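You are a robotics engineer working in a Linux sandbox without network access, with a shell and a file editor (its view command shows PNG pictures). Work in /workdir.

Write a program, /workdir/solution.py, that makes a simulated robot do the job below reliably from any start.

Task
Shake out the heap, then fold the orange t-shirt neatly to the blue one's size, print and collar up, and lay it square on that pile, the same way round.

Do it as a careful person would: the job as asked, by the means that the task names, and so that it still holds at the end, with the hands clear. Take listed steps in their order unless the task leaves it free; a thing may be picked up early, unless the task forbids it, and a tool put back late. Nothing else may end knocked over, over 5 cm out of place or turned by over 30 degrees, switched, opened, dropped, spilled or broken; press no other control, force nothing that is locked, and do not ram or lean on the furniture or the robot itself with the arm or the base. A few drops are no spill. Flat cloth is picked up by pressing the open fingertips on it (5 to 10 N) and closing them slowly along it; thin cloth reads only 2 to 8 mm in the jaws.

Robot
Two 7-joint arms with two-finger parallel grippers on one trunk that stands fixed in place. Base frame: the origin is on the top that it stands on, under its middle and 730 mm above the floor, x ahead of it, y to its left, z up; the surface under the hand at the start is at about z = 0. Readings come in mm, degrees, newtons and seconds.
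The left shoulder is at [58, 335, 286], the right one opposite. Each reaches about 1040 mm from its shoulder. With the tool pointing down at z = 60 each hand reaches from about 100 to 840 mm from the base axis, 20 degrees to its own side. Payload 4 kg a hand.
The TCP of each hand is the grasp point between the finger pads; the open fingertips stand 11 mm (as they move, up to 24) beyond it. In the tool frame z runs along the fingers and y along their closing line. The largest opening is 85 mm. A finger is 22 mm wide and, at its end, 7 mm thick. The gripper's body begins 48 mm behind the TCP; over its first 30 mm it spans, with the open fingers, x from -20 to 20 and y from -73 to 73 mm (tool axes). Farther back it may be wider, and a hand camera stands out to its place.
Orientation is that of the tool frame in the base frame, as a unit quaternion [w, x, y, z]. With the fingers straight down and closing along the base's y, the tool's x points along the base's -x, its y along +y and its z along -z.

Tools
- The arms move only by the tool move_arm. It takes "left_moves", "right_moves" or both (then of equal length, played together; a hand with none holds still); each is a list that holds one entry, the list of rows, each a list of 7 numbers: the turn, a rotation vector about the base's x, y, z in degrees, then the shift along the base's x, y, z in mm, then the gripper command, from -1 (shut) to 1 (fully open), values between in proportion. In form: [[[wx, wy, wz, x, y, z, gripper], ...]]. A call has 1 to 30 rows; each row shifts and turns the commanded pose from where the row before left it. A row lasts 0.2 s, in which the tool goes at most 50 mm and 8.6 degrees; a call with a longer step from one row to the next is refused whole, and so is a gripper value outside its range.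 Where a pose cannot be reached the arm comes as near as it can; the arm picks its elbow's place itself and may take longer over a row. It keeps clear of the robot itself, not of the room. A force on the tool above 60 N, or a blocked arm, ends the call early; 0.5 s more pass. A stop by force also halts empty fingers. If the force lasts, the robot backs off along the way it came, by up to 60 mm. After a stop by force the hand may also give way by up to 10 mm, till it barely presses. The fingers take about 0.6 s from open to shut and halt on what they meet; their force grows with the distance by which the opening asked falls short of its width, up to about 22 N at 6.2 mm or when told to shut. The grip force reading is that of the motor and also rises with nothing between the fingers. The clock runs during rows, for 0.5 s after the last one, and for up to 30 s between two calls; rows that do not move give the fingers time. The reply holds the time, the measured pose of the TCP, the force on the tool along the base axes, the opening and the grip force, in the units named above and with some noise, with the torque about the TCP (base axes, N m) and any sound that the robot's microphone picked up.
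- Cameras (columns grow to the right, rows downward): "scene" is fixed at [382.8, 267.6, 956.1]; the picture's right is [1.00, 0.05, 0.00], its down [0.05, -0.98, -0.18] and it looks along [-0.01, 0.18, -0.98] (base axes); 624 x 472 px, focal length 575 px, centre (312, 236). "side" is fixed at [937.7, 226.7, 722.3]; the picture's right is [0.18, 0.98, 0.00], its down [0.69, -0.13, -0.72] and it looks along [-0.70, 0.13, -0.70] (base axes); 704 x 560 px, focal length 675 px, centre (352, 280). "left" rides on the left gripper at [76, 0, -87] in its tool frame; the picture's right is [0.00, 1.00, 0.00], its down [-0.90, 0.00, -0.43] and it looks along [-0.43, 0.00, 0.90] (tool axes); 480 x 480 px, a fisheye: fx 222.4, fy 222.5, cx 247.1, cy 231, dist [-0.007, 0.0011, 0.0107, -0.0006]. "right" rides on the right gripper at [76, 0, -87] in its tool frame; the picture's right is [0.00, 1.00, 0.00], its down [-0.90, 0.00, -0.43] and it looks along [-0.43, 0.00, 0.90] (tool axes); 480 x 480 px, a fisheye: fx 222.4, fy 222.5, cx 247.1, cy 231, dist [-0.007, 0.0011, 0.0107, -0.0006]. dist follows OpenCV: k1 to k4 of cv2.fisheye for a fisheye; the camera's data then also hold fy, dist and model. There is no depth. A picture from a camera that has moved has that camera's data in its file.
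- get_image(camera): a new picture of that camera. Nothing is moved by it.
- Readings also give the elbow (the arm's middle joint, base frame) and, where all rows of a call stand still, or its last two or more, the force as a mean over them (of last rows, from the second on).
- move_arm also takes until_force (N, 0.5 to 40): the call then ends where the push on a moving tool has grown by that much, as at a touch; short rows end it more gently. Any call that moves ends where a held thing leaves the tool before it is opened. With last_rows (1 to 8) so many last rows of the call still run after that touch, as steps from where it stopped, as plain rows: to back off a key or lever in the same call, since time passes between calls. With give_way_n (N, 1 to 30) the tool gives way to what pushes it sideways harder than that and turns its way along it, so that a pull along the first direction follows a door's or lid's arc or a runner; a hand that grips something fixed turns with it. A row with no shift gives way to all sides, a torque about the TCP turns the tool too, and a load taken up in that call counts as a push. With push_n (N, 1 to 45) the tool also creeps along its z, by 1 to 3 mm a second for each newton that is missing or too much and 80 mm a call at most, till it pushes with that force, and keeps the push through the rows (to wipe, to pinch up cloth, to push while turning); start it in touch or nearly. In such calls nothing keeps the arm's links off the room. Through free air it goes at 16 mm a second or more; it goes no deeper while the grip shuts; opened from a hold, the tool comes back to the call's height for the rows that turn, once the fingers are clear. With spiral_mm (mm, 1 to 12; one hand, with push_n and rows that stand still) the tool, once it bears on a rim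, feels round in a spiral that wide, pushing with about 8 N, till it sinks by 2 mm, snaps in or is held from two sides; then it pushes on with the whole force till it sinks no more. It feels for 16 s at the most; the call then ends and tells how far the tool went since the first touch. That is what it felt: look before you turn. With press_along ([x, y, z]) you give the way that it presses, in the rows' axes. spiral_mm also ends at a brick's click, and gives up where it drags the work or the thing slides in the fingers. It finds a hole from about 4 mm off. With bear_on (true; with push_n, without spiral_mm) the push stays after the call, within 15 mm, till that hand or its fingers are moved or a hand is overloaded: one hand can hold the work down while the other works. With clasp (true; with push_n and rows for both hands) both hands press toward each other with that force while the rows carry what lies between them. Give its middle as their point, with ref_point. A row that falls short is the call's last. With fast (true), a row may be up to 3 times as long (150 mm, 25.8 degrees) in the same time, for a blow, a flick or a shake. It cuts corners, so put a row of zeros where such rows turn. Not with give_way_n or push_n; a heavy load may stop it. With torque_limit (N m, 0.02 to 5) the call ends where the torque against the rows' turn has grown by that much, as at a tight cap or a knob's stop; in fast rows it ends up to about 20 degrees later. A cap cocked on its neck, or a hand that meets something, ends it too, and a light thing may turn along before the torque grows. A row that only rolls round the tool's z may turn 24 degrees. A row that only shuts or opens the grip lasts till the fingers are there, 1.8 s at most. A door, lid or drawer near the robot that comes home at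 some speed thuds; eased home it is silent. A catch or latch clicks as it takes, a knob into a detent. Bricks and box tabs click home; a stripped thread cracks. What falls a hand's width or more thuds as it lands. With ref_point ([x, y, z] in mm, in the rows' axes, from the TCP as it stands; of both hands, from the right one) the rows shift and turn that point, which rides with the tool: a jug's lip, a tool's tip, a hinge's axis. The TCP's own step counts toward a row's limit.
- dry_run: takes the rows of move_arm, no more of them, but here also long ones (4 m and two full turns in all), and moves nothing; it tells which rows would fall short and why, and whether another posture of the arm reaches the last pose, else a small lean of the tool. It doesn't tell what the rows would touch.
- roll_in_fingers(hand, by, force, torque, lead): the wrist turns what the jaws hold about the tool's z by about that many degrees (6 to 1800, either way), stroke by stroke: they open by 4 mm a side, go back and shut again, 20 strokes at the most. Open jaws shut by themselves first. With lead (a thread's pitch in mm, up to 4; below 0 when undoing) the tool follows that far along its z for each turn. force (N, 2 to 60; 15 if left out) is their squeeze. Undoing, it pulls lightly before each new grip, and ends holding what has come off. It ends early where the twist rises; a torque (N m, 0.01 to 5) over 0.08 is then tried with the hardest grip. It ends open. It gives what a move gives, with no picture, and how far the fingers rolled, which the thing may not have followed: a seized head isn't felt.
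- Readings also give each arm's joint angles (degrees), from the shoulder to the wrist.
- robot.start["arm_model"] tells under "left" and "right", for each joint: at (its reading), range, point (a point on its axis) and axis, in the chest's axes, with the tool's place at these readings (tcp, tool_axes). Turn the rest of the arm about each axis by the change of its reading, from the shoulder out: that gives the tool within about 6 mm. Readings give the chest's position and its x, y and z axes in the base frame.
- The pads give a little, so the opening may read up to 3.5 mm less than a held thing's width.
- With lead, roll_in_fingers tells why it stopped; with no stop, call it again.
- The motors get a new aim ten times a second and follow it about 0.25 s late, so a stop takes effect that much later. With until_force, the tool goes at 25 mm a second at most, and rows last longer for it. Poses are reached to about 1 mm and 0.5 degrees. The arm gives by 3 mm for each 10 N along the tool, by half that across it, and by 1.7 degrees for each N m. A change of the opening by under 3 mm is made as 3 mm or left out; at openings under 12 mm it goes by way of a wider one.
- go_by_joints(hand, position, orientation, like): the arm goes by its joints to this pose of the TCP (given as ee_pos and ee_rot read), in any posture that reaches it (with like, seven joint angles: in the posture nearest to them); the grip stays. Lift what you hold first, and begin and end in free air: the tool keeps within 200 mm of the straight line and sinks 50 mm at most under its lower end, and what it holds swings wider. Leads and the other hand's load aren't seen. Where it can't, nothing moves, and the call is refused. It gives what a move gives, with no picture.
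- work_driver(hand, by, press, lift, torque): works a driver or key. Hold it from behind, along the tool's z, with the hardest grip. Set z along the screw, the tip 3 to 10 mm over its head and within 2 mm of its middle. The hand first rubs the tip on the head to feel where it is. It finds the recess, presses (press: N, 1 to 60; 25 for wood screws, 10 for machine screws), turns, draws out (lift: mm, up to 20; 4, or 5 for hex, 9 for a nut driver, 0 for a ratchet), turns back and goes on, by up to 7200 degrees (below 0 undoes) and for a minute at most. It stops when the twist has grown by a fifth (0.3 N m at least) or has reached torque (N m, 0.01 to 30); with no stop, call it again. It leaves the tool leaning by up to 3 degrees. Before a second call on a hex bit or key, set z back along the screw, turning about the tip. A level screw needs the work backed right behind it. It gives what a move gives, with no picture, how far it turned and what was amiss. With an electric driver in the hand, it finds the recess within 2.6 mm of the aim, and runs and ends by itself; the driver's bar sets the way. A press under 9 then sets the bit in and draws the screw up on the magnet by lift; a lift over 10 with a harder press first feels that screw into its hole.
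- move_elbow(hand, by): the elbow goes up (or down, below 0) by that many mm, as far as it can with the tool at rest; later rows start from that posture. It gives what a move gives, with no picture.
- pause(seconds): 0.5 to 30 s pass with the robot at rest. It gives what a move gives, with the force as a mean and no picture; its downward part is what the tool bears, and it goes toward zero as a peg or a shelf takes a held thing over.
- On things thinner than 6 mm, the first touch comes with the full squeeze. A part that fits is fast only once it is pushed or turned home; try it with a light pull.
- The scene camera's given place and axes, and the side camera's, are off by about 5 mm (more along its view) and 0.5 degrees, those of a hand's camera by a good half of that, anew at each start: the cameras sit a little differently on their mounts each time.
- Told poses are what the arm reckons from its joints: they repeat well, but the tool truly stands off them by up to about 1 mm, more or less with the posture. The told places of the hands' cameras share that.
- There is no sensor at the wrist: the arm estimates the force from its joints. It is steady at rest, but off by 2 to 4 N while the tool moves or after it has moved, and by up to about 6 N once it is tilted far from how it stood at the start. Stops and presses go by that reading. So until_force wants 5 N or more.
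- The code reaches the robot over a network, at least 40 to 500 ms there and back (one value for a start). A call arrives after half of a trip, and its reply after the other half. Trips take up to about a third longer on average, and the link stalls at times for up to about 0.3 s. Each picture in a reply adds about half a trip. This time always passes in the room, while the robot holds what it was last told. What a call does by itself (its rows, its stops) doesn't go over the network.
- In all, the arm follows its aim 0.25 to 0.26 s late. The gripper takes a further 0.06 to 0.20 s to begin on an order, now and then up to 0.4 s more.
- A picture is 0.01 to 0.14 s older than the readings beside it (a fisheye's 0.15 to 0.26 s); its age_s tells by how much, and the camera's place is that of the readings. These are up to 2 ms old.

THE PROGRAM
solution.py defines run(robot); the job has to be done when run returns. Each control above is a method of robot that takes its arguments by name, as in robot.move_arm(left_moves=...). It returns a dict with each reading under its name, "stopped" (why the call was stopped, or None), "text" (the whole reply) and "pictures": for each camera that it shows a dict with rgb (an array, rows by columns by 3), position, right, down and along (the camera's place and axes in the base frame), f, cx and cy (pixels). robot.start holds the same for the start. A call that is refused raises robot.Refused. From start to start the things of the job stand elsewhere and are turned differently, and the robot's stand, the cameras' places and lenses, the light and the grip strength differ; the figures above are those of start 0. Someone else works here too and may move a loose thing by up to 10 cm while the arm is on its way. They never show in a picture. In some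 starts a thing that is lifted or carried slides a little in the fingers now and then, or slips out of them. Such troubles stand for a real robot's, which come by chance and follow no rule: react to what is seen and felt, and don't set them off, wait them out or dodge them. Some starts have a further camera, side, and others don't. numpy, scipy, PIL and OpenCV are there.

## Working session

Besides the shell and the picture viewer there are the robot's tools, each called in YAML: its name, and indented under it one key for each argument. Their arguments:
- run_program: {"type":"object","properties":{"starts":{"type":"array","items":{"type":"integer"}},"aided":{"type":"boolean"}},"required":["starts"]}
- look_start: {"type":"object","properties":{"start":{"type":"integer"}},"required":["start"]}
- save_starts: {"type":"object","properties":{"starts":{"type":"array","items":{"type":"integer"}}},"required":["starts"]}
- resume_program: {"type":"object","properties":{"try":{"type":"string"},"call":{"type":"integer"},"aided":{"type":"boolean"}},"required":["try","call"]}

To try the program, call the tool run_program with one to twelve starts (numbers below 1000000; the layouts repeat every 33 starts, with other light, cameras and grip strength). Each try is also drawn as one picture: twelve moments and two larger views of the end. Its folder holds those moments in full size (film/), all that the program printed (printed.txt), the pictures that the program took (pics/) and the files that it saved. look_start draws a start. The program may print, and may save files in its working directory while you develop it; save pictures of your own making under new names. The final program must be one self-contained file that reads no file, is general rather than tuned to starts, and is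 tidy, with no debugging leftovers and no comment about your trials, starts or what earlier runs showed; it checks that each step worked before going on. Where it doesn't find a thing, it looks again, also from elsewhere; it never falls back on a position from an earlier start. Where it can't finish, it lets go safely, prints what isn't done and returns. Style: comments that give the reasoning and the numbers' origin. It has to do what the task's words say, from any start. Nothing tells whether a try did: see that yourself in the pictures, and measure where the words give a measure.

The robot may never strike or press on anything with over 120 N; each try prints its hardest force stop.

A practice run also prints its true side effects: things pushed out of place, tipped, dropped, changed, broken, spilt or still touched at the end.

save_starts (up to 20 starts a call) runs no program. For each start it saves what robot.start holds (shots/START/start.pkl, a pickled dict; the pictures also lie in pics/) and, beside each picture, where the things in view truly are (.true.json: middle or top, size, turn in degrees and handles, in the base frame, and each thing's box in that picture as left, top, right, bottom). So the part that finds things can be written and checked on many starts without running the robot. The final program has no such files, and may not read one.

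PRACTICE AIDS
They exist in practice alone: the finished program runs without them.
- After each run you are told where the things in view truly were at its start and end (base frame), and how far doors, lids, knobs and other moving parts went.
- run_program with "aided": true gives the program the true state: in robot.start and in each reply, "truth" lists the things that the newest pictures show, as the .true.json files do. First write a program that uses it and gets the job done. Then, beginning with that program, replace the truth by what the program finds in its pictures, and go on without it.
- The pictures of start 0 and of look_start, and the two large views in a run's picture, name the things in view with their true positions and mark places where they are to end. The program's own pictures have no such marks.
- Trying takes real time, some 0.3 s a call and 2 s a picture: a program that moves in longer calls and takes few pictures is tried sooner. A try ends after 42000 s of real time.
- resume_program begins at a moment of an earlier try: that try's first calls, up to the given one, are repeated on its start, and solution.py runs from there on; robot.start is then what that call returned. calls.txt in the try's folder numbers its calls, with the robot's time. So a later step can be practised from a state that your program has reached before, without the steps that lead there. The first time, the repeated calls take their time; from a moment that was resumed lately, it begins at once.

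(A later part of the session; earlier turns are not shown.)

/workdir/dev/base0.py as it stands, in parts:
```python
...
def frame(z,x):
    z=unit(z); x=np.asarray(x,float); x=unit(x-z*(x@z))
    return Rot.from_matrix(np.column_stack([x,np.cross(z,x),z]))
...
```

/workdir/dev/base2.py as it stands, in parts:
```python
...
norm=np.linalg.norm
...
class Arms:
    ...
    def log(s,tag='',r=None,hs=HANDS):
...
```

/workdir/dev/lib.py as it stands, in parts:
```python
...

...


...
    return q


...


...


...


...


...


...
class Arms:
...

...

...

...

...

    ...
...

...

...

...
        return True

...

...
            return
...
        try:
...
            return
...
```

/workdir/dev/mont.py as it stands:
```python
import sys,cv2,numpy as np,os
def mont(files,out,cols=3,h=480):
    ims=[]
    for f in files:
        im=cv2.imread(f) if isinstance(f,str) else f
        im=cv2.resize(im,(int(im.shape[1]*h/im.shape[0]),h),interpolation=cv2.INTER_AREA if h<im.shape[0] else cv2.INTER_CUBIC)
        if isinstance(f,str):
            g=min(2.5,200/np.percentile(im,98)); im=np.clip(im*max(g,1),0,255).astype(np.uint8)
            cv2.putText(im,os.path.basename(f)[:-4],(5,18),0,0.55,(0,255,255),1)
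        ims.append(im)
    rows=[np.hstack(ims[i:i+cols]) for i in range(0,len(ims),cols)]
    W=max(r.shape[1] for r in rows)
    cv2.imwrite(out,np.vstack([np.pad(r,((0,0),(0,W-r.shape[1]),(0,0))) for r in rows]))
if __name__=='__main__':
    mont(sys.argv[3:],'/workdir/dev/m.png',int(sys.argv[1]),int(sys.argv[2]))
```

View /workdir/dev/m.png

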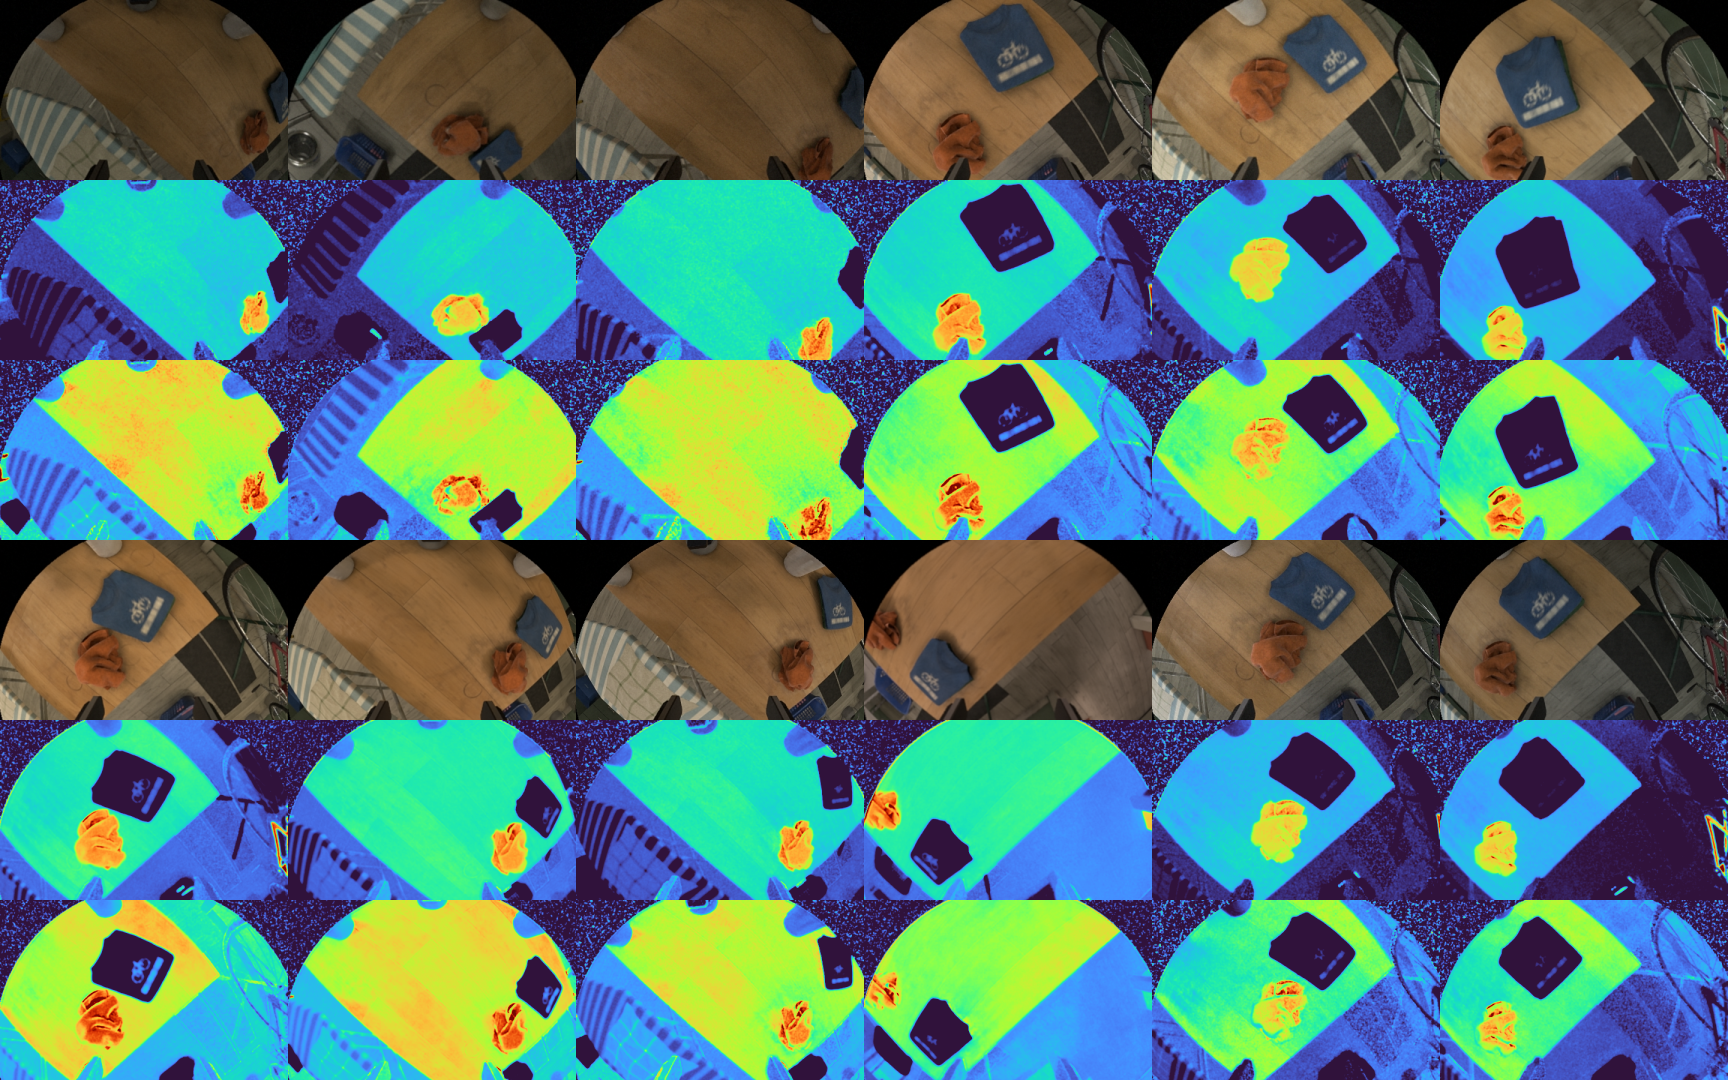

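```bash
cd /workdir; mkdir -p src; cat > src/a_geometry.py <<'E'
"""Shake out a t-shirt, fold it to the size of the folded ones and lay it on their pile.

The shirt is only ever gripped while it lies on the table, and each step is
chosen from what the two hand cameras see there:

  heap             lift it by a tip, shake it and trail it out: its far end is a corner
  two far corners  stretch it between the hands, shake it, lay it down: the hem lies open
  hem              take both its corners and lay the shirt flat, print down
  flat shirt       fold both sides in, then the hem up
  packet           take it by the fold and lay it on the pile, which turns the print up

Lengths are in mm, angles in degrees and forces in N, all in the base frame.
"""
import itertools

import cv2
import numpy as np
from scipy import ndimage
from scipy.spatial import cKDTree
from scipy.spatial.transform import Rotation

HANDS = ("left", "right")


class Setback(Exception):
    """A step did not work; the hands let go and the job goes on from what is seen."""


class Stuck(Exception):
    """The job cannot be finished."""


# ---------------------------------------------------------------- plane geometry

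def length(v):
    return np.linalg.norm(v, axis=-1)


def unit(v):
    return v / (length(v)[..., None] + 1e-9)


def dot(a, b):
    return np.sum(a * b, axis=-1)


def bearing(v):
    return np.degrees(np.arctan2(v[..., 1], v[..., 0]))


def toward(angle):
    return np.stack([np.cos(np.radians(angle)), np.sin(np.radians(angle))], -1)


def right_of(v):
    return np.stack([v[..., 1], -v[..., 0]], -1)


def wrap(angle, period=360):
    return (angle + period / 2) % period - period / 2


def placed(points, origin, axis):
    """Points given as (across, along) in a frame at origin whose 'along' is axis."""
    points = np.asarray(points, float)
    return origin + points[..., :1] * right_of(axis) + points[..., 1:] * axis


def local(points, origin, axis):
    """The inverse of placed()."""
    return np.stack([dot(points - origin, right_of(axis)), dot(points - origin, axis)], -1)


def resampled(polygon, step):
    """Evenly spaced points along a closed polygon."""
    ring = np.vstack([polygon, polygon[:1]]).astype(float)
    way = np.r_[0, np.cumsum(length(np.diff(ring, axis=0)))]
    at = np.arange(0, way[-1], step)
    return np.column_stack([np.interp(at, way, ring[:, k]) for k in (0, 1)])


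def excess(value, limit, scale):
    """A cost that is zero up to the limit and 1 at one scale beyond it."""
    return (np.maximum(value - limit, 0) / scale) ** 2


# ---------------------------------------------------------------- maps of the table

# Maps cover what the arms reach, in cells of about one hand camera pixel.
CELL = 2.0
MAP_CORNER = np.array([-200.0, -950.0])
MAP_XY = MAP_CORNER + CELL * np.stack(np.meshgrid(np.arange(620), np.arange(950)), -1)


def lookup(grid, points):
    cells = np.rint((points - MAP_CORNER) / CELL).astype(int)
    return grid[cells[..., 1].clip(0, grid.shape[0] - 1), cells[..., 0].clip(0, grid.shape[1] - 1)]


def filled(polygon):
    mask = np.zeros(MAP_XY.shape[:2], np.uint8)
    cv2.fillPoly(mask, [np.rint((polygon - MAP_CORNER) / CELL).astype(np.int32)], 1)
    return mask > 0


def depth_inside(mask):
    """Distance from the mask's border, negative outside it."""
    inner, outer = (cv2.distanceTransform(m.astype(np.uint8), cv2.DIST_L2, 5) for m in (mask, ~mask))
    return CELL * np.clip(np.where(mask, inner - 0.5, 0.5 - outer), -1000, 1000)


def disc(diameter):
    cells = int(diameter / CELL) | 1
    return cv2.getStructuringElement(cv2.MORPH_ELLIPSE, (cells, cells))


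def opened(mask, diameter):
    return cv2.morphologyEx(mask.astype(np.uint8), cv2.MORPH_OPEN, disc(diameter)) > 0


def closed(mask, diameter):
    return cv2.morphologyEx(mask.astype(np.uint8), cv2.MORPH_CLOSE, disc(diameter)) > 0


def area(mask):
    return mask.sum() * CELL ** 2


def main_patch(mask, within):
    """The connected patch that covers most of 'within', with its holes filled."""
    labels, _ = ndimage.label(mask)
    counts = np.bincount(labels[within & mask], minlength=1)
    if not counts.any():
        return np.zeros_like(mask)
    return ndimage.binary_fill_holes(labels == counts.argmax())


def outline(mask):
    rings, _ = cv2.findContours(mask.astype(np.uint8), cv2.RETR_EXTERNAL, cv2.CHAIN_APPROX_NONE)
    return MAP_CORNER + CELL * max(rings, key=cv2.contourArea)[:, 0]


def hull(points):
    return cv2.convexHull(points.astype(np.float32))[:, 0].astype(float)


E
cat > src/c_arms.py <<'E'
# ---------------------------------------------------------------- a model of the arms

# From robot.start["arm_model"]; the shut fingertips stand 24 mm beyond the TCP.
SHOULDERS = np.array([[60.0, 330.0, 286.0], [60.0, -330.0, 286.0]])
UPPER_ARM, FOREARM, TIP = 421.0, 314.0, 24.3
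WRIST_TO_TIP = 309.5 + TIP
# The elbow's range keeps the wrist 243 to 735 mm from the shoulder; these leave a margin.
NEAREST, FARTHEST = 275.0, 712.0

# A pose is 7 numbers: the place of the shut fingertips, the bearing of the tool's x
# (the camera's side), the lean of the fingers from straight down as a vector, the opening.
XY, XYZ, Z, HEADING, LEAN, WIDTH = slice(0, 2), slice(0, 3), 2, 3, slice(4, 6), 6
UPRIGHT = np.zeros(2)


def pose(xy, z, heading, lean=UPRIGHT, width=0.0):
    xy = np.asarray(xy, float)
    parts = xy[..., 0], xy[..., 1], z, heading, lean[..., 0], lean[..., 1], width
    return np.stack(np.broadcast_arrays(*parts), -1)


def altered(q, z=None, width=None, shift=UPRIGHT):
    return pose(q[..., XY] + shift, q[..., Z] if z is None else z, q[..., HEADING], q[..., LEAN],
                q[..., WIDTH] if width is None else width)


def track(*poses):
    """One hand's poses in a row; leading axes number alternatives."""
    return np.stack(np.broadcast_arrays(*poses), -2)


# An idle hand waits ahead of its own shoulder and a little outward.
PARKED = np.array([pose((430, 420), 300, 14, width=60), pose((430, -420), 300, -14, width=60)])


def orientation(q):
    flat = q.reshape(-1, 7)
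    lean = Rotation.from_rotvec(np.c_[right_of(flat[:, LEAN]), np.zeros(len(flat))], degrees=True)
    return lean * Rotation.from_euler("xz", np.c_[np.full(len(flat), 180), flat[:, HEADING]], degrees=True)


def finger_axis(q):
    tilt = np.radians(length(q[..., LEAN]))[..., None]
    return np.concatenate([unit(q[..., LEAN]) * np.sin(tilt), -np.cos(tilt)], -1)


def azimuth(hand, xy):
    return bearing(xy - SHOULDERS[hand, XY])


def within_reach(hand, q):
    """The pose with the fingers leant just so far that the elbow stays in its range."""
    q = q.copy()
    outward = unit(q[..., XY] - SHOULDERS[hand, XY])
    for _ in range(8):
        span = length(q[..., XYZ] - WRIST_TO_TIP * finger_axis(q) - SHOULDERS[hand])
        more = np.degrees((span - span.clip(NEAREST, FARTHEST)) / WRIST_TO_TIP)
        q[..., LEAN] += outward * more.clip(-12, 12)[..., None]
    return q


def posture(hand, q):
    """Tool axes, wrist and elbow of an arm that holds its elbow up."""
    axes = orientation(q).as_matrix().reshape(q.shape[:-1] + (3, 3))
    wrist = q[..., XYZ] - WRIST_TO_TIP * axes[..., 2]
    line = wrist - SHOULDERS[hand]
    span = length(line).clip(150, UPPER_ARM + FOREARM - 1)[..., None]
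    line = unit(line)
    along = (span ** 2 + UPPER_ARM ** 2 - FOREARM ** 2) / (2 * span)
    up = unit([0, 0, 1] - line * line[..., 2:])
    return axes, wrist, SHOULDERS[hand] + along * line + np.sqrt(UPPER_ARM ** 2 - along ** 2) * up


def angle_between(a, b):
    return np.degrees(np.arccos(dot(unit(a), unit(b)).clip(-1, 1)))


# An arm as a chain of balls: upper arm, elbow, forearm, wrist, gripper, fingers, two cameras.
BALL_RADII = np.array([55, 55, 55, 65, 50, 50, 58, 48, 48, 50, 38, 15, 28, 35])
HAND_BALLS = slice(7, None)
# The two arms' columns and the camera post between them.
FIXED_BALLS = np.array([[x, y, z, 50] for x, y, _ in SHOULDERS for z in range(30, 300, 64)]
                       + [[0, 0, 30, 48]] + [[0, 0, z, 28] for z in range(90, 900, 60)], float)


def balls(hand, axes, wrist, elbow):
    shoulder, x, z = SHOULDERS[hand], axes[..., 0], axes[..., 2]
    return np.stack([shoulder + (elbow - shoulder) * k for k in (0.25, 0.5, 0.75, 1)]
                    + [elbow + (wrist - elbow) * k for k in (1 / 3, 2 / 3)]
                    + [wrist + z * d for d in (0, 80, 160, 235, 280, 320)]
                    + [wrist + 222 * z + 76 * x, wrist + 150 * z - 50 * x], -2)


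def gap(a, radii_a, b, radii_b):
    squared = dot(a, a)[..., :, None] + dot(b, b)[..., None, :] - 2 * a @ np.swapaxes(b, -1, -2)
    return (np.sqrt(np.maximum(squared, 0)) - radii_a[:, None] - radii_b).min((-1, -2))


def strain(plans):
    """How awkward plans [..., hand, step, pose] are: under 1 is easy, over 10 unlikely to work."""
    between = [plans[..., :-1, :] + np.diff(plans, axis=-2) * k for k in (1 / 3, 2 / 3)]
    plans = np.concatenate([plans] + between, -2)
    cost, bodies = 0, []
    for hand in (0, 1):
        asked = plans[..., hand, :, :]
        q = within_reach(hand, asked)
        axes, wrist, elbow = posture(hand, q)
        body = balls(hand, axes, wrist, elbow)
        span = length(wrist - SHOULDERS[hand])
        bend = angle_between(wrist - elbow, axes[..., 2])
        hinge = np.cross(axes[..., 2], wrist - elbow)
        roll = q[..., HEADING] - azimuth(hand, q[..., XY])
        roll += wrap(np.degrees(np.arctan2(-dot(hinge, axes[..., 0]), dot(hinge, axes[..., 1]))) - roll)
        # Leant along their closing line, open fingers don't both reach the table.
        uneven = np.abs(axes[..., 2, 1]) * (q[..., Z] < 12) * (q[..., WIDTH] > 35)
        cost = (cost + excess(span, FARTHEST + 3, 5) + excess(-span, 3 - NEAREST, 8)
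                + excess(bend, 102, 5) + excess(-bend, -22, 7)  # joint 6: end at 117, singular at 0
                + excess(np.abs(roll), 145, 9) + excess(np.abs(roll), 60, 300)  # joint 7: end at 175
                + excess(length(q[..., LEAN] - asked[..., LEAN]), 0, 35) + excess(uneven, 0, 0.03)
                + excess(-gap(body[..., 3:, :], BALL_RADII[3:], FIXED_BALLS[:, XYZ], FIXED_BALLS[:, 3]), -45, 13)
                + excess(-gap(body[..., HAND_BALLS, :], BALL_RADII[HAND_BALLS], body[..., :3, :], BALL_RADII[:3]), -30, 13))
        bodies.append(body)
    cost = cost + excess(-gap(bodies[0], BALL_RADII, bodies[1], BALL_RADII), -70, 17)
    return 0.7 * cost.max(-1) + 0.3 * cost.mean(-1)


def both(hand, own, other):
    """Plans from the track of one hand and that of the other."""
    pair = np.broadcast_arrays(own, other)
    return np.stack(pair[::-1] if hand else pair, -3)


def wrist_choices(plans, free):
    """The jaws work the same half a turn on: plans with the two mildest rolls of each free hand."""
    choices = plans[None]
    for hand in free:
        roll = plans[..., hand, :, HEADING] - azimuth(hand, plans[..., hand, :, XY])
        middle = (roll.max(-1) + roll.min(-1))[..., None] / 2
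        mild = wrap(middle, 180)
        first, second = choices.copy(), choices.copy()
        first[..., hand, :, HEADING] += mild - middle
        second[..., hand, :, HEADING] += mild - middle - np.copysign(180, mild)
        choices = np.concatenate([first, second])
    return choices


def easiest(plans, free=(0, 1), extra=0.0, start=None):
    """The best of plans [alternative, hand, step, pose], its number and its cost."""
    choices = whole = wrist_choices(plans, free)
    if start is not None:
        whole = np.concatenate([np.broadcast_to(start[:, None], choices.shape[:-2] + (1, 7)), choices], -2)
    cost = np.array([strain(c) for c in whole]) + extra
    roll, number = np.unravel_index(cost.argmin(), cost.shape)
    return choices[roll, number], number, cost[roll, number]


# ---------------------------------------------------------------- moving

class Arms:
    """Turns poses into rows and keeps track of what was last commanded."""

    def __init__(self, robot):
        self.robot = robot
        self.reading = robot.start
        self.aim = np.array([self.measured(hand) for hand in (0, 1)])

    def read(self, hand, name):
        return np.array(self.reading[f"{HANDS[hand]}_{name}"], float)

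    def joint_sense(self, hand):
        """The arms are mirrored: joints 1 and 7 of the left one count clockwise."""
        return 1 if hand else -1

    def measured(self, hand):
        turn = Rotation.from_quat(np.roll(self.read(hand, "ee_rot"), -1))
        axis = turn.apply([0, 0, 1])
        tip = self.read(hand, "ee_pos") + TIP * axis
        lean = unit(axis[XY]) * angle_between(axis, np.array([0, 0, -1.0]))
        upright = Rotation.from_rotvec([*right_of(-lean), 0], degrees=True) * turn
        about = azimuth(hand, tip[XY]) + self.joint_sense(hand) * self.read(hand, "joint angles")[6]
        heading = about + wrap(bearing(upright.apply([1, 0, 0])) - about)
        return pose(tip[XY], tip[Z], heading, lean, min(self.read(hand, "opening"), 85.0))

    def body(self, hand):
        axes, wrist, _ = posture(hand, self.measured(hand))
        return balls(hand, axes, wrist, self.read(hand, "elbow"))

    def holds(self, hand):
        """Empty jaws shut to 0.0 mm; a single layer of the shirt reads over 1 mm."""
        return self.aim[hand, WIDTH] == 0 and self.read(hand, "opening") > 0.6

    def steps(self, start, goal, stride, turn):
        """Poses [step, hand] from start to goal, at most a stride and a turn apart."""
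        def at(shares):
            line = start + (goal - start) * shares[:, None, None]
            return np.stack([within_reach(hand, line[:, hand]) for hand in (0, 1)], 1)

        shares = np.linspace(0, 1, 61)
        change = np.diff(at(shares), axis=0)
        swing = np.hypot(change[..., HEADING], length(change[..., LEAN]))
        effort = np.r_[0, np.cumsum(np.maximum(length(change[..., XYZ]) / stride, swing / turn).max(1) + 1e-9)]
        count = max(1, int(np.ceil(effort[-1] - 1e-3)))
        return at(np.interp(np.linspace(0, effort[-1], count + 1)[1:], effort, shares))

    def follow(self, plan, stride=48, fast=False, **options):
        """Move through plan [hand, step, pose]; stride is in mm a row, one value or one a step."""
        poses = [self.aim]
        goals = np.swapaxes(plan, 0, 1)
        for start, goal, pace in zip([self.aim, *goals], goals, np.broadcast_to(stride, len(goals))):
            poses.extend(self.steps(start, goal, pace, 13 if fast else 7.8))
        rows, ends = [], []
        for before, after in zip(poses, poses[1:]):
            turn = (orientation(after) * orientation(before).inv()).as_rotvec(degrees=True)
            shift = after[:, XYZ] - before[:, XYZ]
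            size = max(length(turn).max() / 8.5, length(shift).max() / 49.5) / (3 if fast else 1)
            parts = int(size) + 1
            rows += [np.c_[turn / parts, shift / parts, (after[:, WIDTH] / 42.5 - 1).clip(-1, 1)]] * parts
            ends += [before + (after - before) * (k + 1) / parts for k in range(parts)]
        for first in range(0, len(rows), 30):
            part = np.array(rows[first:first + 30])
            self.reading = self.robot.move_arm(left_moves=[part[:, 0].tolist()], right_moves=[part[:, 1].tolist()],
                                               fast=fast, **options)
            self.aim = ends[first + len(part) - 1].copy()
            # A pressed hand gives 3 mm for 10 N, so 20 mm off means that the rows weren't played.
            missed = max(length(self.measured(hand)[XYZ] - self.aim[hand, XYZ]) for hand in (0, 1)) > 20
            if self.reading["stopped"] or missed or "out of reach" in self.reading["text"]:
                for hand in (0, 1):
                    self.aim[hand, :WIDTH] = self.measured(hand)[:WIDTH]
                if self.reading["stopped"] or missed or first + 30 < len(rows):
                    return False
        return True

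    def must_follow(self, plan, stride=48, fast=False):
        if not self.follow(plan, stride, fast):
            raise Setback(f"a move ended early ({self.reading['stopped'] or 'out of reach'})")

    def raise_elbow(self, hand):
        """Rolling the wrist makes the elbow drift sideways; put it back where strain() expects it."""
        q = self.aim[hand]
        axes, wrist, elbow = posture(hand, q)
        joints = self.read(hand, "joint angles")
        if length(self.read(hand, "elbow") - elbow) < 45 and max(abs(joints[2]), abs(joints[4]) - 30) < 45:
            return
        ahead = azimuth(hand, wrist[XY])
        upper, sense = elbow - SHOULDERS[hand], self.joint_sense(hand)
        like = [sense * ahead, np.degrees(np.arctan2(upper[XY] @ toward(ahead), upper[Z])), 0,
                angle_between(upper, wrist - elbow), 0, angle_between(wrist - elbow, axes[:, 2]),
                sense * (q[HEADING] - ahead)]
        try:
            self.reading = self.robot.go_by_joints(
                hand=HANDS[hand], position=(q[XYZ] - TIP * axes[:, 2]).tolist(),
                orientation=np.roll(orientation(q).as_quat()[0], 1).tolist(), like=[float(a) for a in like])
        except self.robot.Refused:
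            return
        self.aim[hand, :WIDTH] = self.measured(hand)[:WIDTH]


E
cat > src/b_vision.py <<'E'
# ---------------------------------------------------------------- seeing

class View:
    """A hand camera's picture, sorted by colour and laid onto level planes."""

    def __init__(self, picture, obstacles=()):
        self.camera = picture
        rgb = cv2.GaussianBlur(np.asarray(picture["rgb"], np.float32), (0, 0), 0.8) + 3
        # Colour ratios don't change with shade; taken against the wood's, nor with the light.
        red = np.log(rgb[..., 0] / rgb[..., 1])
        warm = np.log(rgb[..., 0] / rgb[..., 2])
        rows, columns = np.indices(red.shape)
        # The lens's circle, without the part that shows the hand's own fingers.
        clear = np.hypot(columns - picture["cx"], rows - picture["cy"]) < 1.06 * picture["f"]
        clear &= rows - picture["cy"] < np.where(np.abs(columns - picture["cx"]) < 125, 22, 60)
        clear = clear.astype(np.uint8)
        for *centre, radius in obstacles:
            rim, ahead = self.project(centre + radius * unit(np.array(list(itertools.product((-1, 0, 1), repeat=3)))))
            if ahead.any():
                cv2.fillConvexPoly(clear, np.rint(hull(rim)).astype(np.int32), 0)
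        woody = (clear > 0) & (red > 0.12) & (red < 0.46) & (warm - red > 0.24)
        wood_red, wood_warm = (np.median(red[woody]), np.median(warm[woody])) if woody.sum() > 2000 else (0.28, 0.75)
        red, warm = red - wood_red, warm - wood_warm
        # Against the wood the shirt is 0.35 redder, the floor 0.5 and the blue shirt 1.4 colder.
        self.layers = {"clear": clear - 0.5, "orange": red - 0.17, "blue": -0.95 - warm,
                       "wood": np.minimum(0.11 - np.abs(red - 0.02), 0.24 - np.abs(warm))}
        self.brightness = rgb[..., 1]

    def project(self, points):
        """Pixels of points in the fisheye picture, and whether they lie in its field."""
        camera = self.camera
        ray = points - np.asarray(camera["position"])
        x, y, z = (ray @ np.asarray(camera[axis]) for axis in ("right", "down", "along"))
        off_axis = np.hypot(x, y) + 1e-9
        angle = np.arctan2(off_axis, z)
        scale = angle * np.polyval([*camera["dist"][::-1], 1], np.minimum(angle, 1.3) ** 2) / off_axis
        return np.stack([camera["cx"] + camera["f"] * scale * x, camera["cy"] + camera["fy"] * scale * y], -1), angle < 1.3

    def laid(self, z, *images):
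        pixels = self.project(np.dstack([MAP_XY, np.full(MAP_XY.shape[:2], z)]))[0].astype(np.float32)
        return [cv2.remap(image.astype(np.float32), pixels, None, cv2.INTER_LINEAR, borderValue=-1) for image in images]

    def shows(self, colour, z):
        """Maps of where the plane at height z has that colour, and of where it is seen at all."""
        score, clear = self.laid(z, self.layers[colour], self.layers["clear"])
        return (score > 0) & (clear > 0), clear > 0


def find_table(views):
    """The table top is convex, so the hull of the wood seen also spans what lies on it."""
    votes = 0
    for view in views:
        wood, seen = view.shows("wood", 0)
        votes = votes + 2 * wood.astype(int) - seen
    wood = opened(votes > 0, 24)
    wood = main_patch(wood, length(MAP_XY - (250, 0)) < 300)
    return filled(hull(outline(wood))) if area(wood) > 300 ** 2 else None


def agreed(views, colour, z, within):
    """The patch of that colour at height z on which the views agree.

    Their borders are averaged where they differ by no more than the cameras'
    mounting error (4 mm each). A larger difference is the parallax of something
    higher, and there the innermost border is the true one.
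    """
    depths = []
    for view in views:
        mask, seen = view.shows(colour, z)
        patch = main_patch(closed(opened(mask, 6), 10), within)
        depth = np.where(patch, depth_inside(patch | ~seen), depth_inside(patch))
        depths.append(np.ma.array(depth, mask=~(seen | patch)))
    depths = np.ma.stack(depths)
    return main_patch(np.minimum(depths.mean(0), depths.min(0) + 4).filled(-1) > 0, within)


def print_on(view, patch, z):
    """The pale print within a patch of cloth: it is over 1.6 times as bright."""
    brightness, clear = view.laid(z, view.brightness, view.layers["clear"])
    inner = (depth_inside(patch) > 10) & (clear > 0)
    return inner & (brightness > 1.6 * np.median(brightness[inner])) if inner.any() else inner


class Box:
    """The rectangle of a folded shirt; its axis points from the fold to the collar."""

    def __init__(self, mask, collar_way):
        self.mask = mask
        rim = outline(mask)
        sides = toward(cv2.minAreaRect(rim.astype(np.float32))[2] + np.arange(0, 360, 90))
        self.axis = sides[np.argmax(sides @ collar_way)]
        self.centre = MAP_XY[mask].mean(0)
        # The two long sides give the direction better than the rounded corners do.
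        for _ in range(3):
            s, t = local(rim, self.centre, self.axis).T
            middle = np.abs(t) < 0.32 * np.ptp(t)
            (slope_a, left), (slope_b, right) = (np.polyfit(t[middle & side], s[middle & side], 1) for side in (s < 0, s > 0))
            fold = np.median(t[(t < 0) & (np.abs(s) < 0.4 * (right - left))])
            collar = np.percentile(t, 97)
            self.centre = placed([(left + right) / 2, (fold + collar) / 2], self.centre, self.axis)
            self.axis = unit(placed([(slope_a + slope_b) / 2, 1], 0, self.axis))
        self.size = np.array([right - left, collar - fold]) + CELL
        self.sticks_out = (np.abs(local(rim, self.centre, self.axis)) - self.size / 2).max()
        self.fullness = area(mask) / self.size.prod()

    def point(self, across, along):
        """A point in shares of the size, from -0.5 to 0.5."""
        return placed(self.size * (across, along), self.centre, self.axis)

    def corners(self):
        return np.array([self.point(*share) for share in ((-.5, -.5), (.5, -.5), (.5, .5), (-.5, .5))])


# The pile is two folded shirts of 21 mm each.
PILE_TOP = 42.0


def find_pile(views, table):
    """The blue shirt, if all of it is seen. Its print lies in the half away from the collar."""
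    z = PILE_TOP - 6  # its rounded edge is widest a little under the top
    mask = agreed(views, "blue", z, table)
    if area(mask) < 150 ** 2:
        return None
    marks = np.any([print_on(view, mask, z) for view in views], 0)
    if area(marks) < 500:
        return None
    box = Box(mask, unit(MAP_XY[mask].mean(0) - MAP_XY[marks].mean(0)))
    seen = np.any([view.shows("blue", z)[1] for view in views], 0)
    whole = (lookup(depth_inside(seen), outline(mask)) > 5).mean() > 0.9
    return box if whole and box.fullness > 0.85 else None


# Half the outline of the shirt lying flat, as (across, along) from the middle of its hem,
# measured in the hand cameras' pictures.
HEM_CORNER, ARMPIT, CUFF_LOW, CUFF_TOP = (157, 0), (157, 272), (222, 258), (262, 352)
SHOULDER, COLLAR_END, NAPE = (157, 402), (62, 430), (0, 418)
HALF_SHIRT = np.array([HEM_CORNER, ARMPIT, CUFF_LOW, CUFF_TOP, SHOULDER, COLLAR_END], float)
SHIRT = np.vstack([HALF_SHIRT, [NAPE], HALF_SHIRT[::-1] * (-1, 1)])
SHIRT_RIM = resampled(SHIRT, 8)
SHIRT_LENGTH = COLLAR_END[1]


def matched(origin, axis, tree, weights=1.0, rounds=15):
    """Move the shirt's outline rigidly onto the nearest points of a seen outline."""
    for reach in np.geomspace(40, 8, rounds):
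        distance, nearest = tree.query(placed(SHIRT_RIM, origin, axis))
        trust = weights / (1 + (distance / reach) ** 2)
        model_mean, seen_mean = (np.average(p, 0, trust) for p in (SHIRT_RIM, tree.data[nearest]))
        model, seen = SHIRT_RIM - model_mean, tree.data[nearest] - seen_mean
        axis = unit(trust @ (model[:, 1:] * seen - model[:, :1] * right_of(seen)))
        origin = seen_mean - placed(model_mean, 0, axis)
    return origin, axis


class Cloth:
    """What is seen of the orange shirt."""

    def __init__(self, views, mask, z):
        self.mask = mask
        self.rim = resampled(outline(mask), 3)
        self.tree = cKDTree(self.rim)
        self.depth = depth_inside(mask)
        self.centre = MAP_XY[mask].mean(0)
        self.print = max((print_on(view, mask, z) & ~view.shows("orange", z)[0] for view in views), key=area)
        self.print_up = area(self.print) > 400  # the whole print covers about 3500 mm2
        middle = SHIRT_RIM.mean(0)
        fits = [matched(self.centre - placed(middle, 0, axis), axis, self.tree) for axis in toward(np.arange(0, 360, 30))]
        shapes = [filled(placed(SHIRT, *fit)) for fit in fits]
        overlaps = [(shape & mask).sum() / (shape | mask).sum() for shape in shapes]
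        self.overlap = max(overlaps)
        self.origin, self.axis = fits[np.argmax(overlaps)]

    def spot(self, point):
        """Where a point of the flat shirt lies, going by the outline round it."""
        weights = np.exp(-0.5 * (length(SHIRT_RIM - point) / 55) ** 2)
        return placed(point, *matched(self.origin, self.axis, self.tree, weights))

    def tips(self):
        """Corners of the outline and their outward directions, the most prominent first."""
        corners = cv2.approxPolyDP(hull(self.rim).astype(np.float32), 6, True)[:, 0].astype(float)
        cells = MAP_XY[self.mask]
        near = [cells[length(cells - corner) < 45] for corner in corners]
        outward = unit(corners - [part.mean(0) for part in near])
        bluntness = np.array([len(part) for part in near]) * CELL ** 2 / (np.pi * 45 ** 2)
        return corners, outward, bluntness

    def hems(self):
        """Straight edges of the hem's length between two square corners, as (corners, inward)."""
        corners, _, _ = self.tips()
        found = []
        for a, b in itertools.permutations(corners, 2):
            half, middle, inward = length(b - a) / 2, (a + b) / 2, -right_of(unit(b - a))
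            if not 0.86 < half / HEM_CORNER[0] < 1.08 or lookup(self.depth, middle + 40 * inward) < 15:
                continue
            edge = [(s, 0) for s in np.linspace(-half, half, 12)]
            sides = [(s, t) for s in (-half, half) for t in (15, 30, 45, 60, 75, 90)]
            error = np.sqrt(np.mean(lookup(self.depth, placed(edge + sides, middle, inward)) ** 2))
            if error < 14:
                found.append((error, np.array([a, b]), inward))
        return [hem[1:] for hem in sorted(found, key=lambda hem: hem[0])]


E
cat src/a_geometry.py src/b_vision.py src/c_arms.py > dev/lib.py; cd dev; cat > show.py <<'E'
import numpy as np,cv2
from mont import mont
def canvas(L,view,z=0):
    im=np.dstack(view.laid(z,*[view.camera['rgb'][...,k] for k in(2,1,0)])).clip(0,255)
    return np.ascontiguousarray(np.clip(im*(200/max(1,np.percentile(view.camera['rgb'][:240],95))),0,255).astype(np.uint8))
def px(L,p): return np.rint((np.asarray(p)-L.MAP_CORNER)/L.CELL).astype(np.int32)
def poly(L,im,p,c,closed=True,t=1): cv2.polylines(im,[px(L,p)],closed,c,t)
def dots(L,im,p,c,r=3):
    for q in px(L,np.reshape(p,(-1,2))): cv2.circle(im,tuple(map(int,q)),r,c,-1)
def crop(L,im,c,half,text=''):
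    q=px(L,c);h=int(half/L.CELL);im=np.pad(im,((h,h),(h,h),(0,0)))[q[1]:q[1]+2*h,q[0]:q[0]+2*h]
    im=np.ascontiguousarray(im.transpose(1,0,2)[::-1,::-1])
    for i,t in enumerate(text.split('\n')): cv2.putText(im,t,(3,12+13*i),0,0.42,(0,255,255),1)
    return im
E
cat > t1.py <<'E'
import lib as L,pickle,json,numpy as np,time,glob
from show import *
for s in range(0,40,3):
    d=pickle.load(open(f'../shots/{s}/start.pkl','rb'));t={}
    for c in d['pictures']:
        for x in json.load(open(f'../shots/{s}/pics/000_{c}.true.json'))['things']: t[x['name']]=x
    t0=time.time();V=[L.View(d['pictures'][h]) for h in L.HANDS];tb=L.find_table(V);b=L.find_pile(V,tb);B=t['folded blue t-shirt']
    print(s,'%.1fs'%(time.time()-t0),None if b is None else (L.local(b.centre,np.array(B['centre'][:2]),L.toward(B['yaw']+90)).round(),L.wrap(L.bearing(b.axis)-B['yaw']-90).round(1),b.size.round(),round(b.fullness,2)))
ims=[]
for f in sorted(glob.glob('../runs/005*/look_b.pkl')):
    p,T=pickle.load(open(f,'rb'));V=[L.View(p[h]) for h in L.HANDS if h in p];t0=time.time()
    m=L.agreed(V,'orange',5,L.length(L.MAP_XY-(400,0))<400)
    if L.area(m)<1e4:continue
    c=L.Cloth(V,m,5);im=canvas(L,V[0],5);poly(L,im,c.rim,(255,255,0));dots(L,im,c.tips()[0],(0,255,0))
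    for h,i in c.hems():poly(L,im,h,(0,0,255),t=2)
    im[c.print]=(255,0,255)
    ims.append(crop(L,im,c.centre,320,f.split('/')[2]+' %.2f %.1fs'%(c.overlap,time.time()-t0)))
mont(ims,'m.png',5,320)
E
python3 t1.py
```

```text
0 0.6s None
3 0.4s None
6 0.4s None
9 0.4s None
12 0.6s (array([ 1., -4.]), np.float64(1.1), array([173., 207.]), np.float64(0.95))
15 0.4s None
18 0.4s None
21 0.4s None
24 0.6s (array([-3.,  5.]), np.float64(2.4), array([156., 198.]), np.float64(0.96))
27 0.6s (array([ 0., 34.]), np.float64(-2.1), array([139., 157.]), np.float64(1.29))
30 0.6s None
33 0.5s None
36 0.6s None
39 0.4s None
```

View /workdir/dev/m.png

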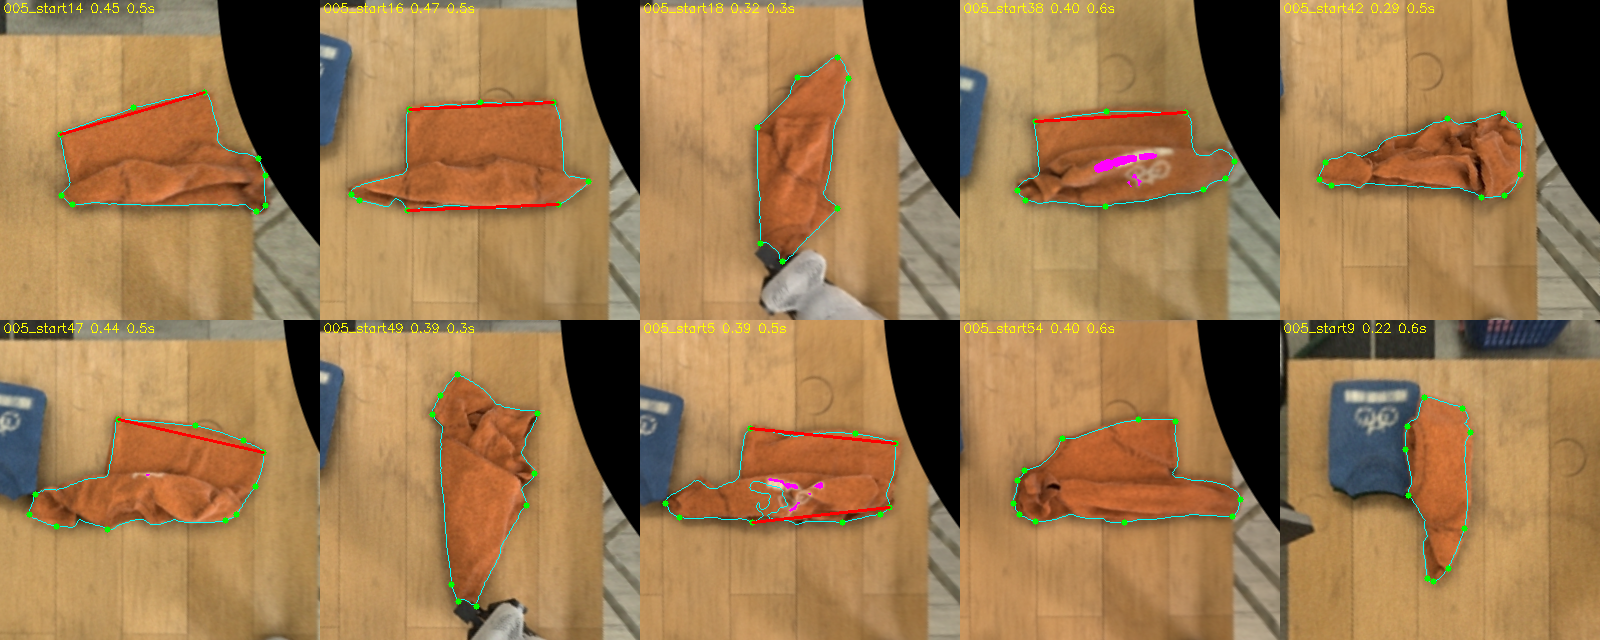

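```bash
cd /workdir; ls; ls src dev runs; wc src/*
```

```text
dev
pics
runs
shots
solution.py
src
start0
dev:
base0.py
base1.py
base2.py
exp2.py
geo.py
kin.py
lib.py
looks.py
m.png
m1.png
mont.py
o1.png
o1.py
o2.py
o3.py
o4.py
ov0.png
ov1.png
overview.py
show.py
t1.py

runs:
003_start5
004_start14
004_start18
004_start21
004_start5
005_start14
005_start16
005_start18
005_start21
005_start38
005_start42
005_start47
005_start49
005_start5
005_start51
005_start54
005_start9

src:
a_geometry.py
b_vision.py
c_arms.py
  146   565  4495 src/a_geometry.py
  202  1346 10356 src/b_vision.py
  257  1626 12651 src/c_arms.py
  605  3537 27502 total
```

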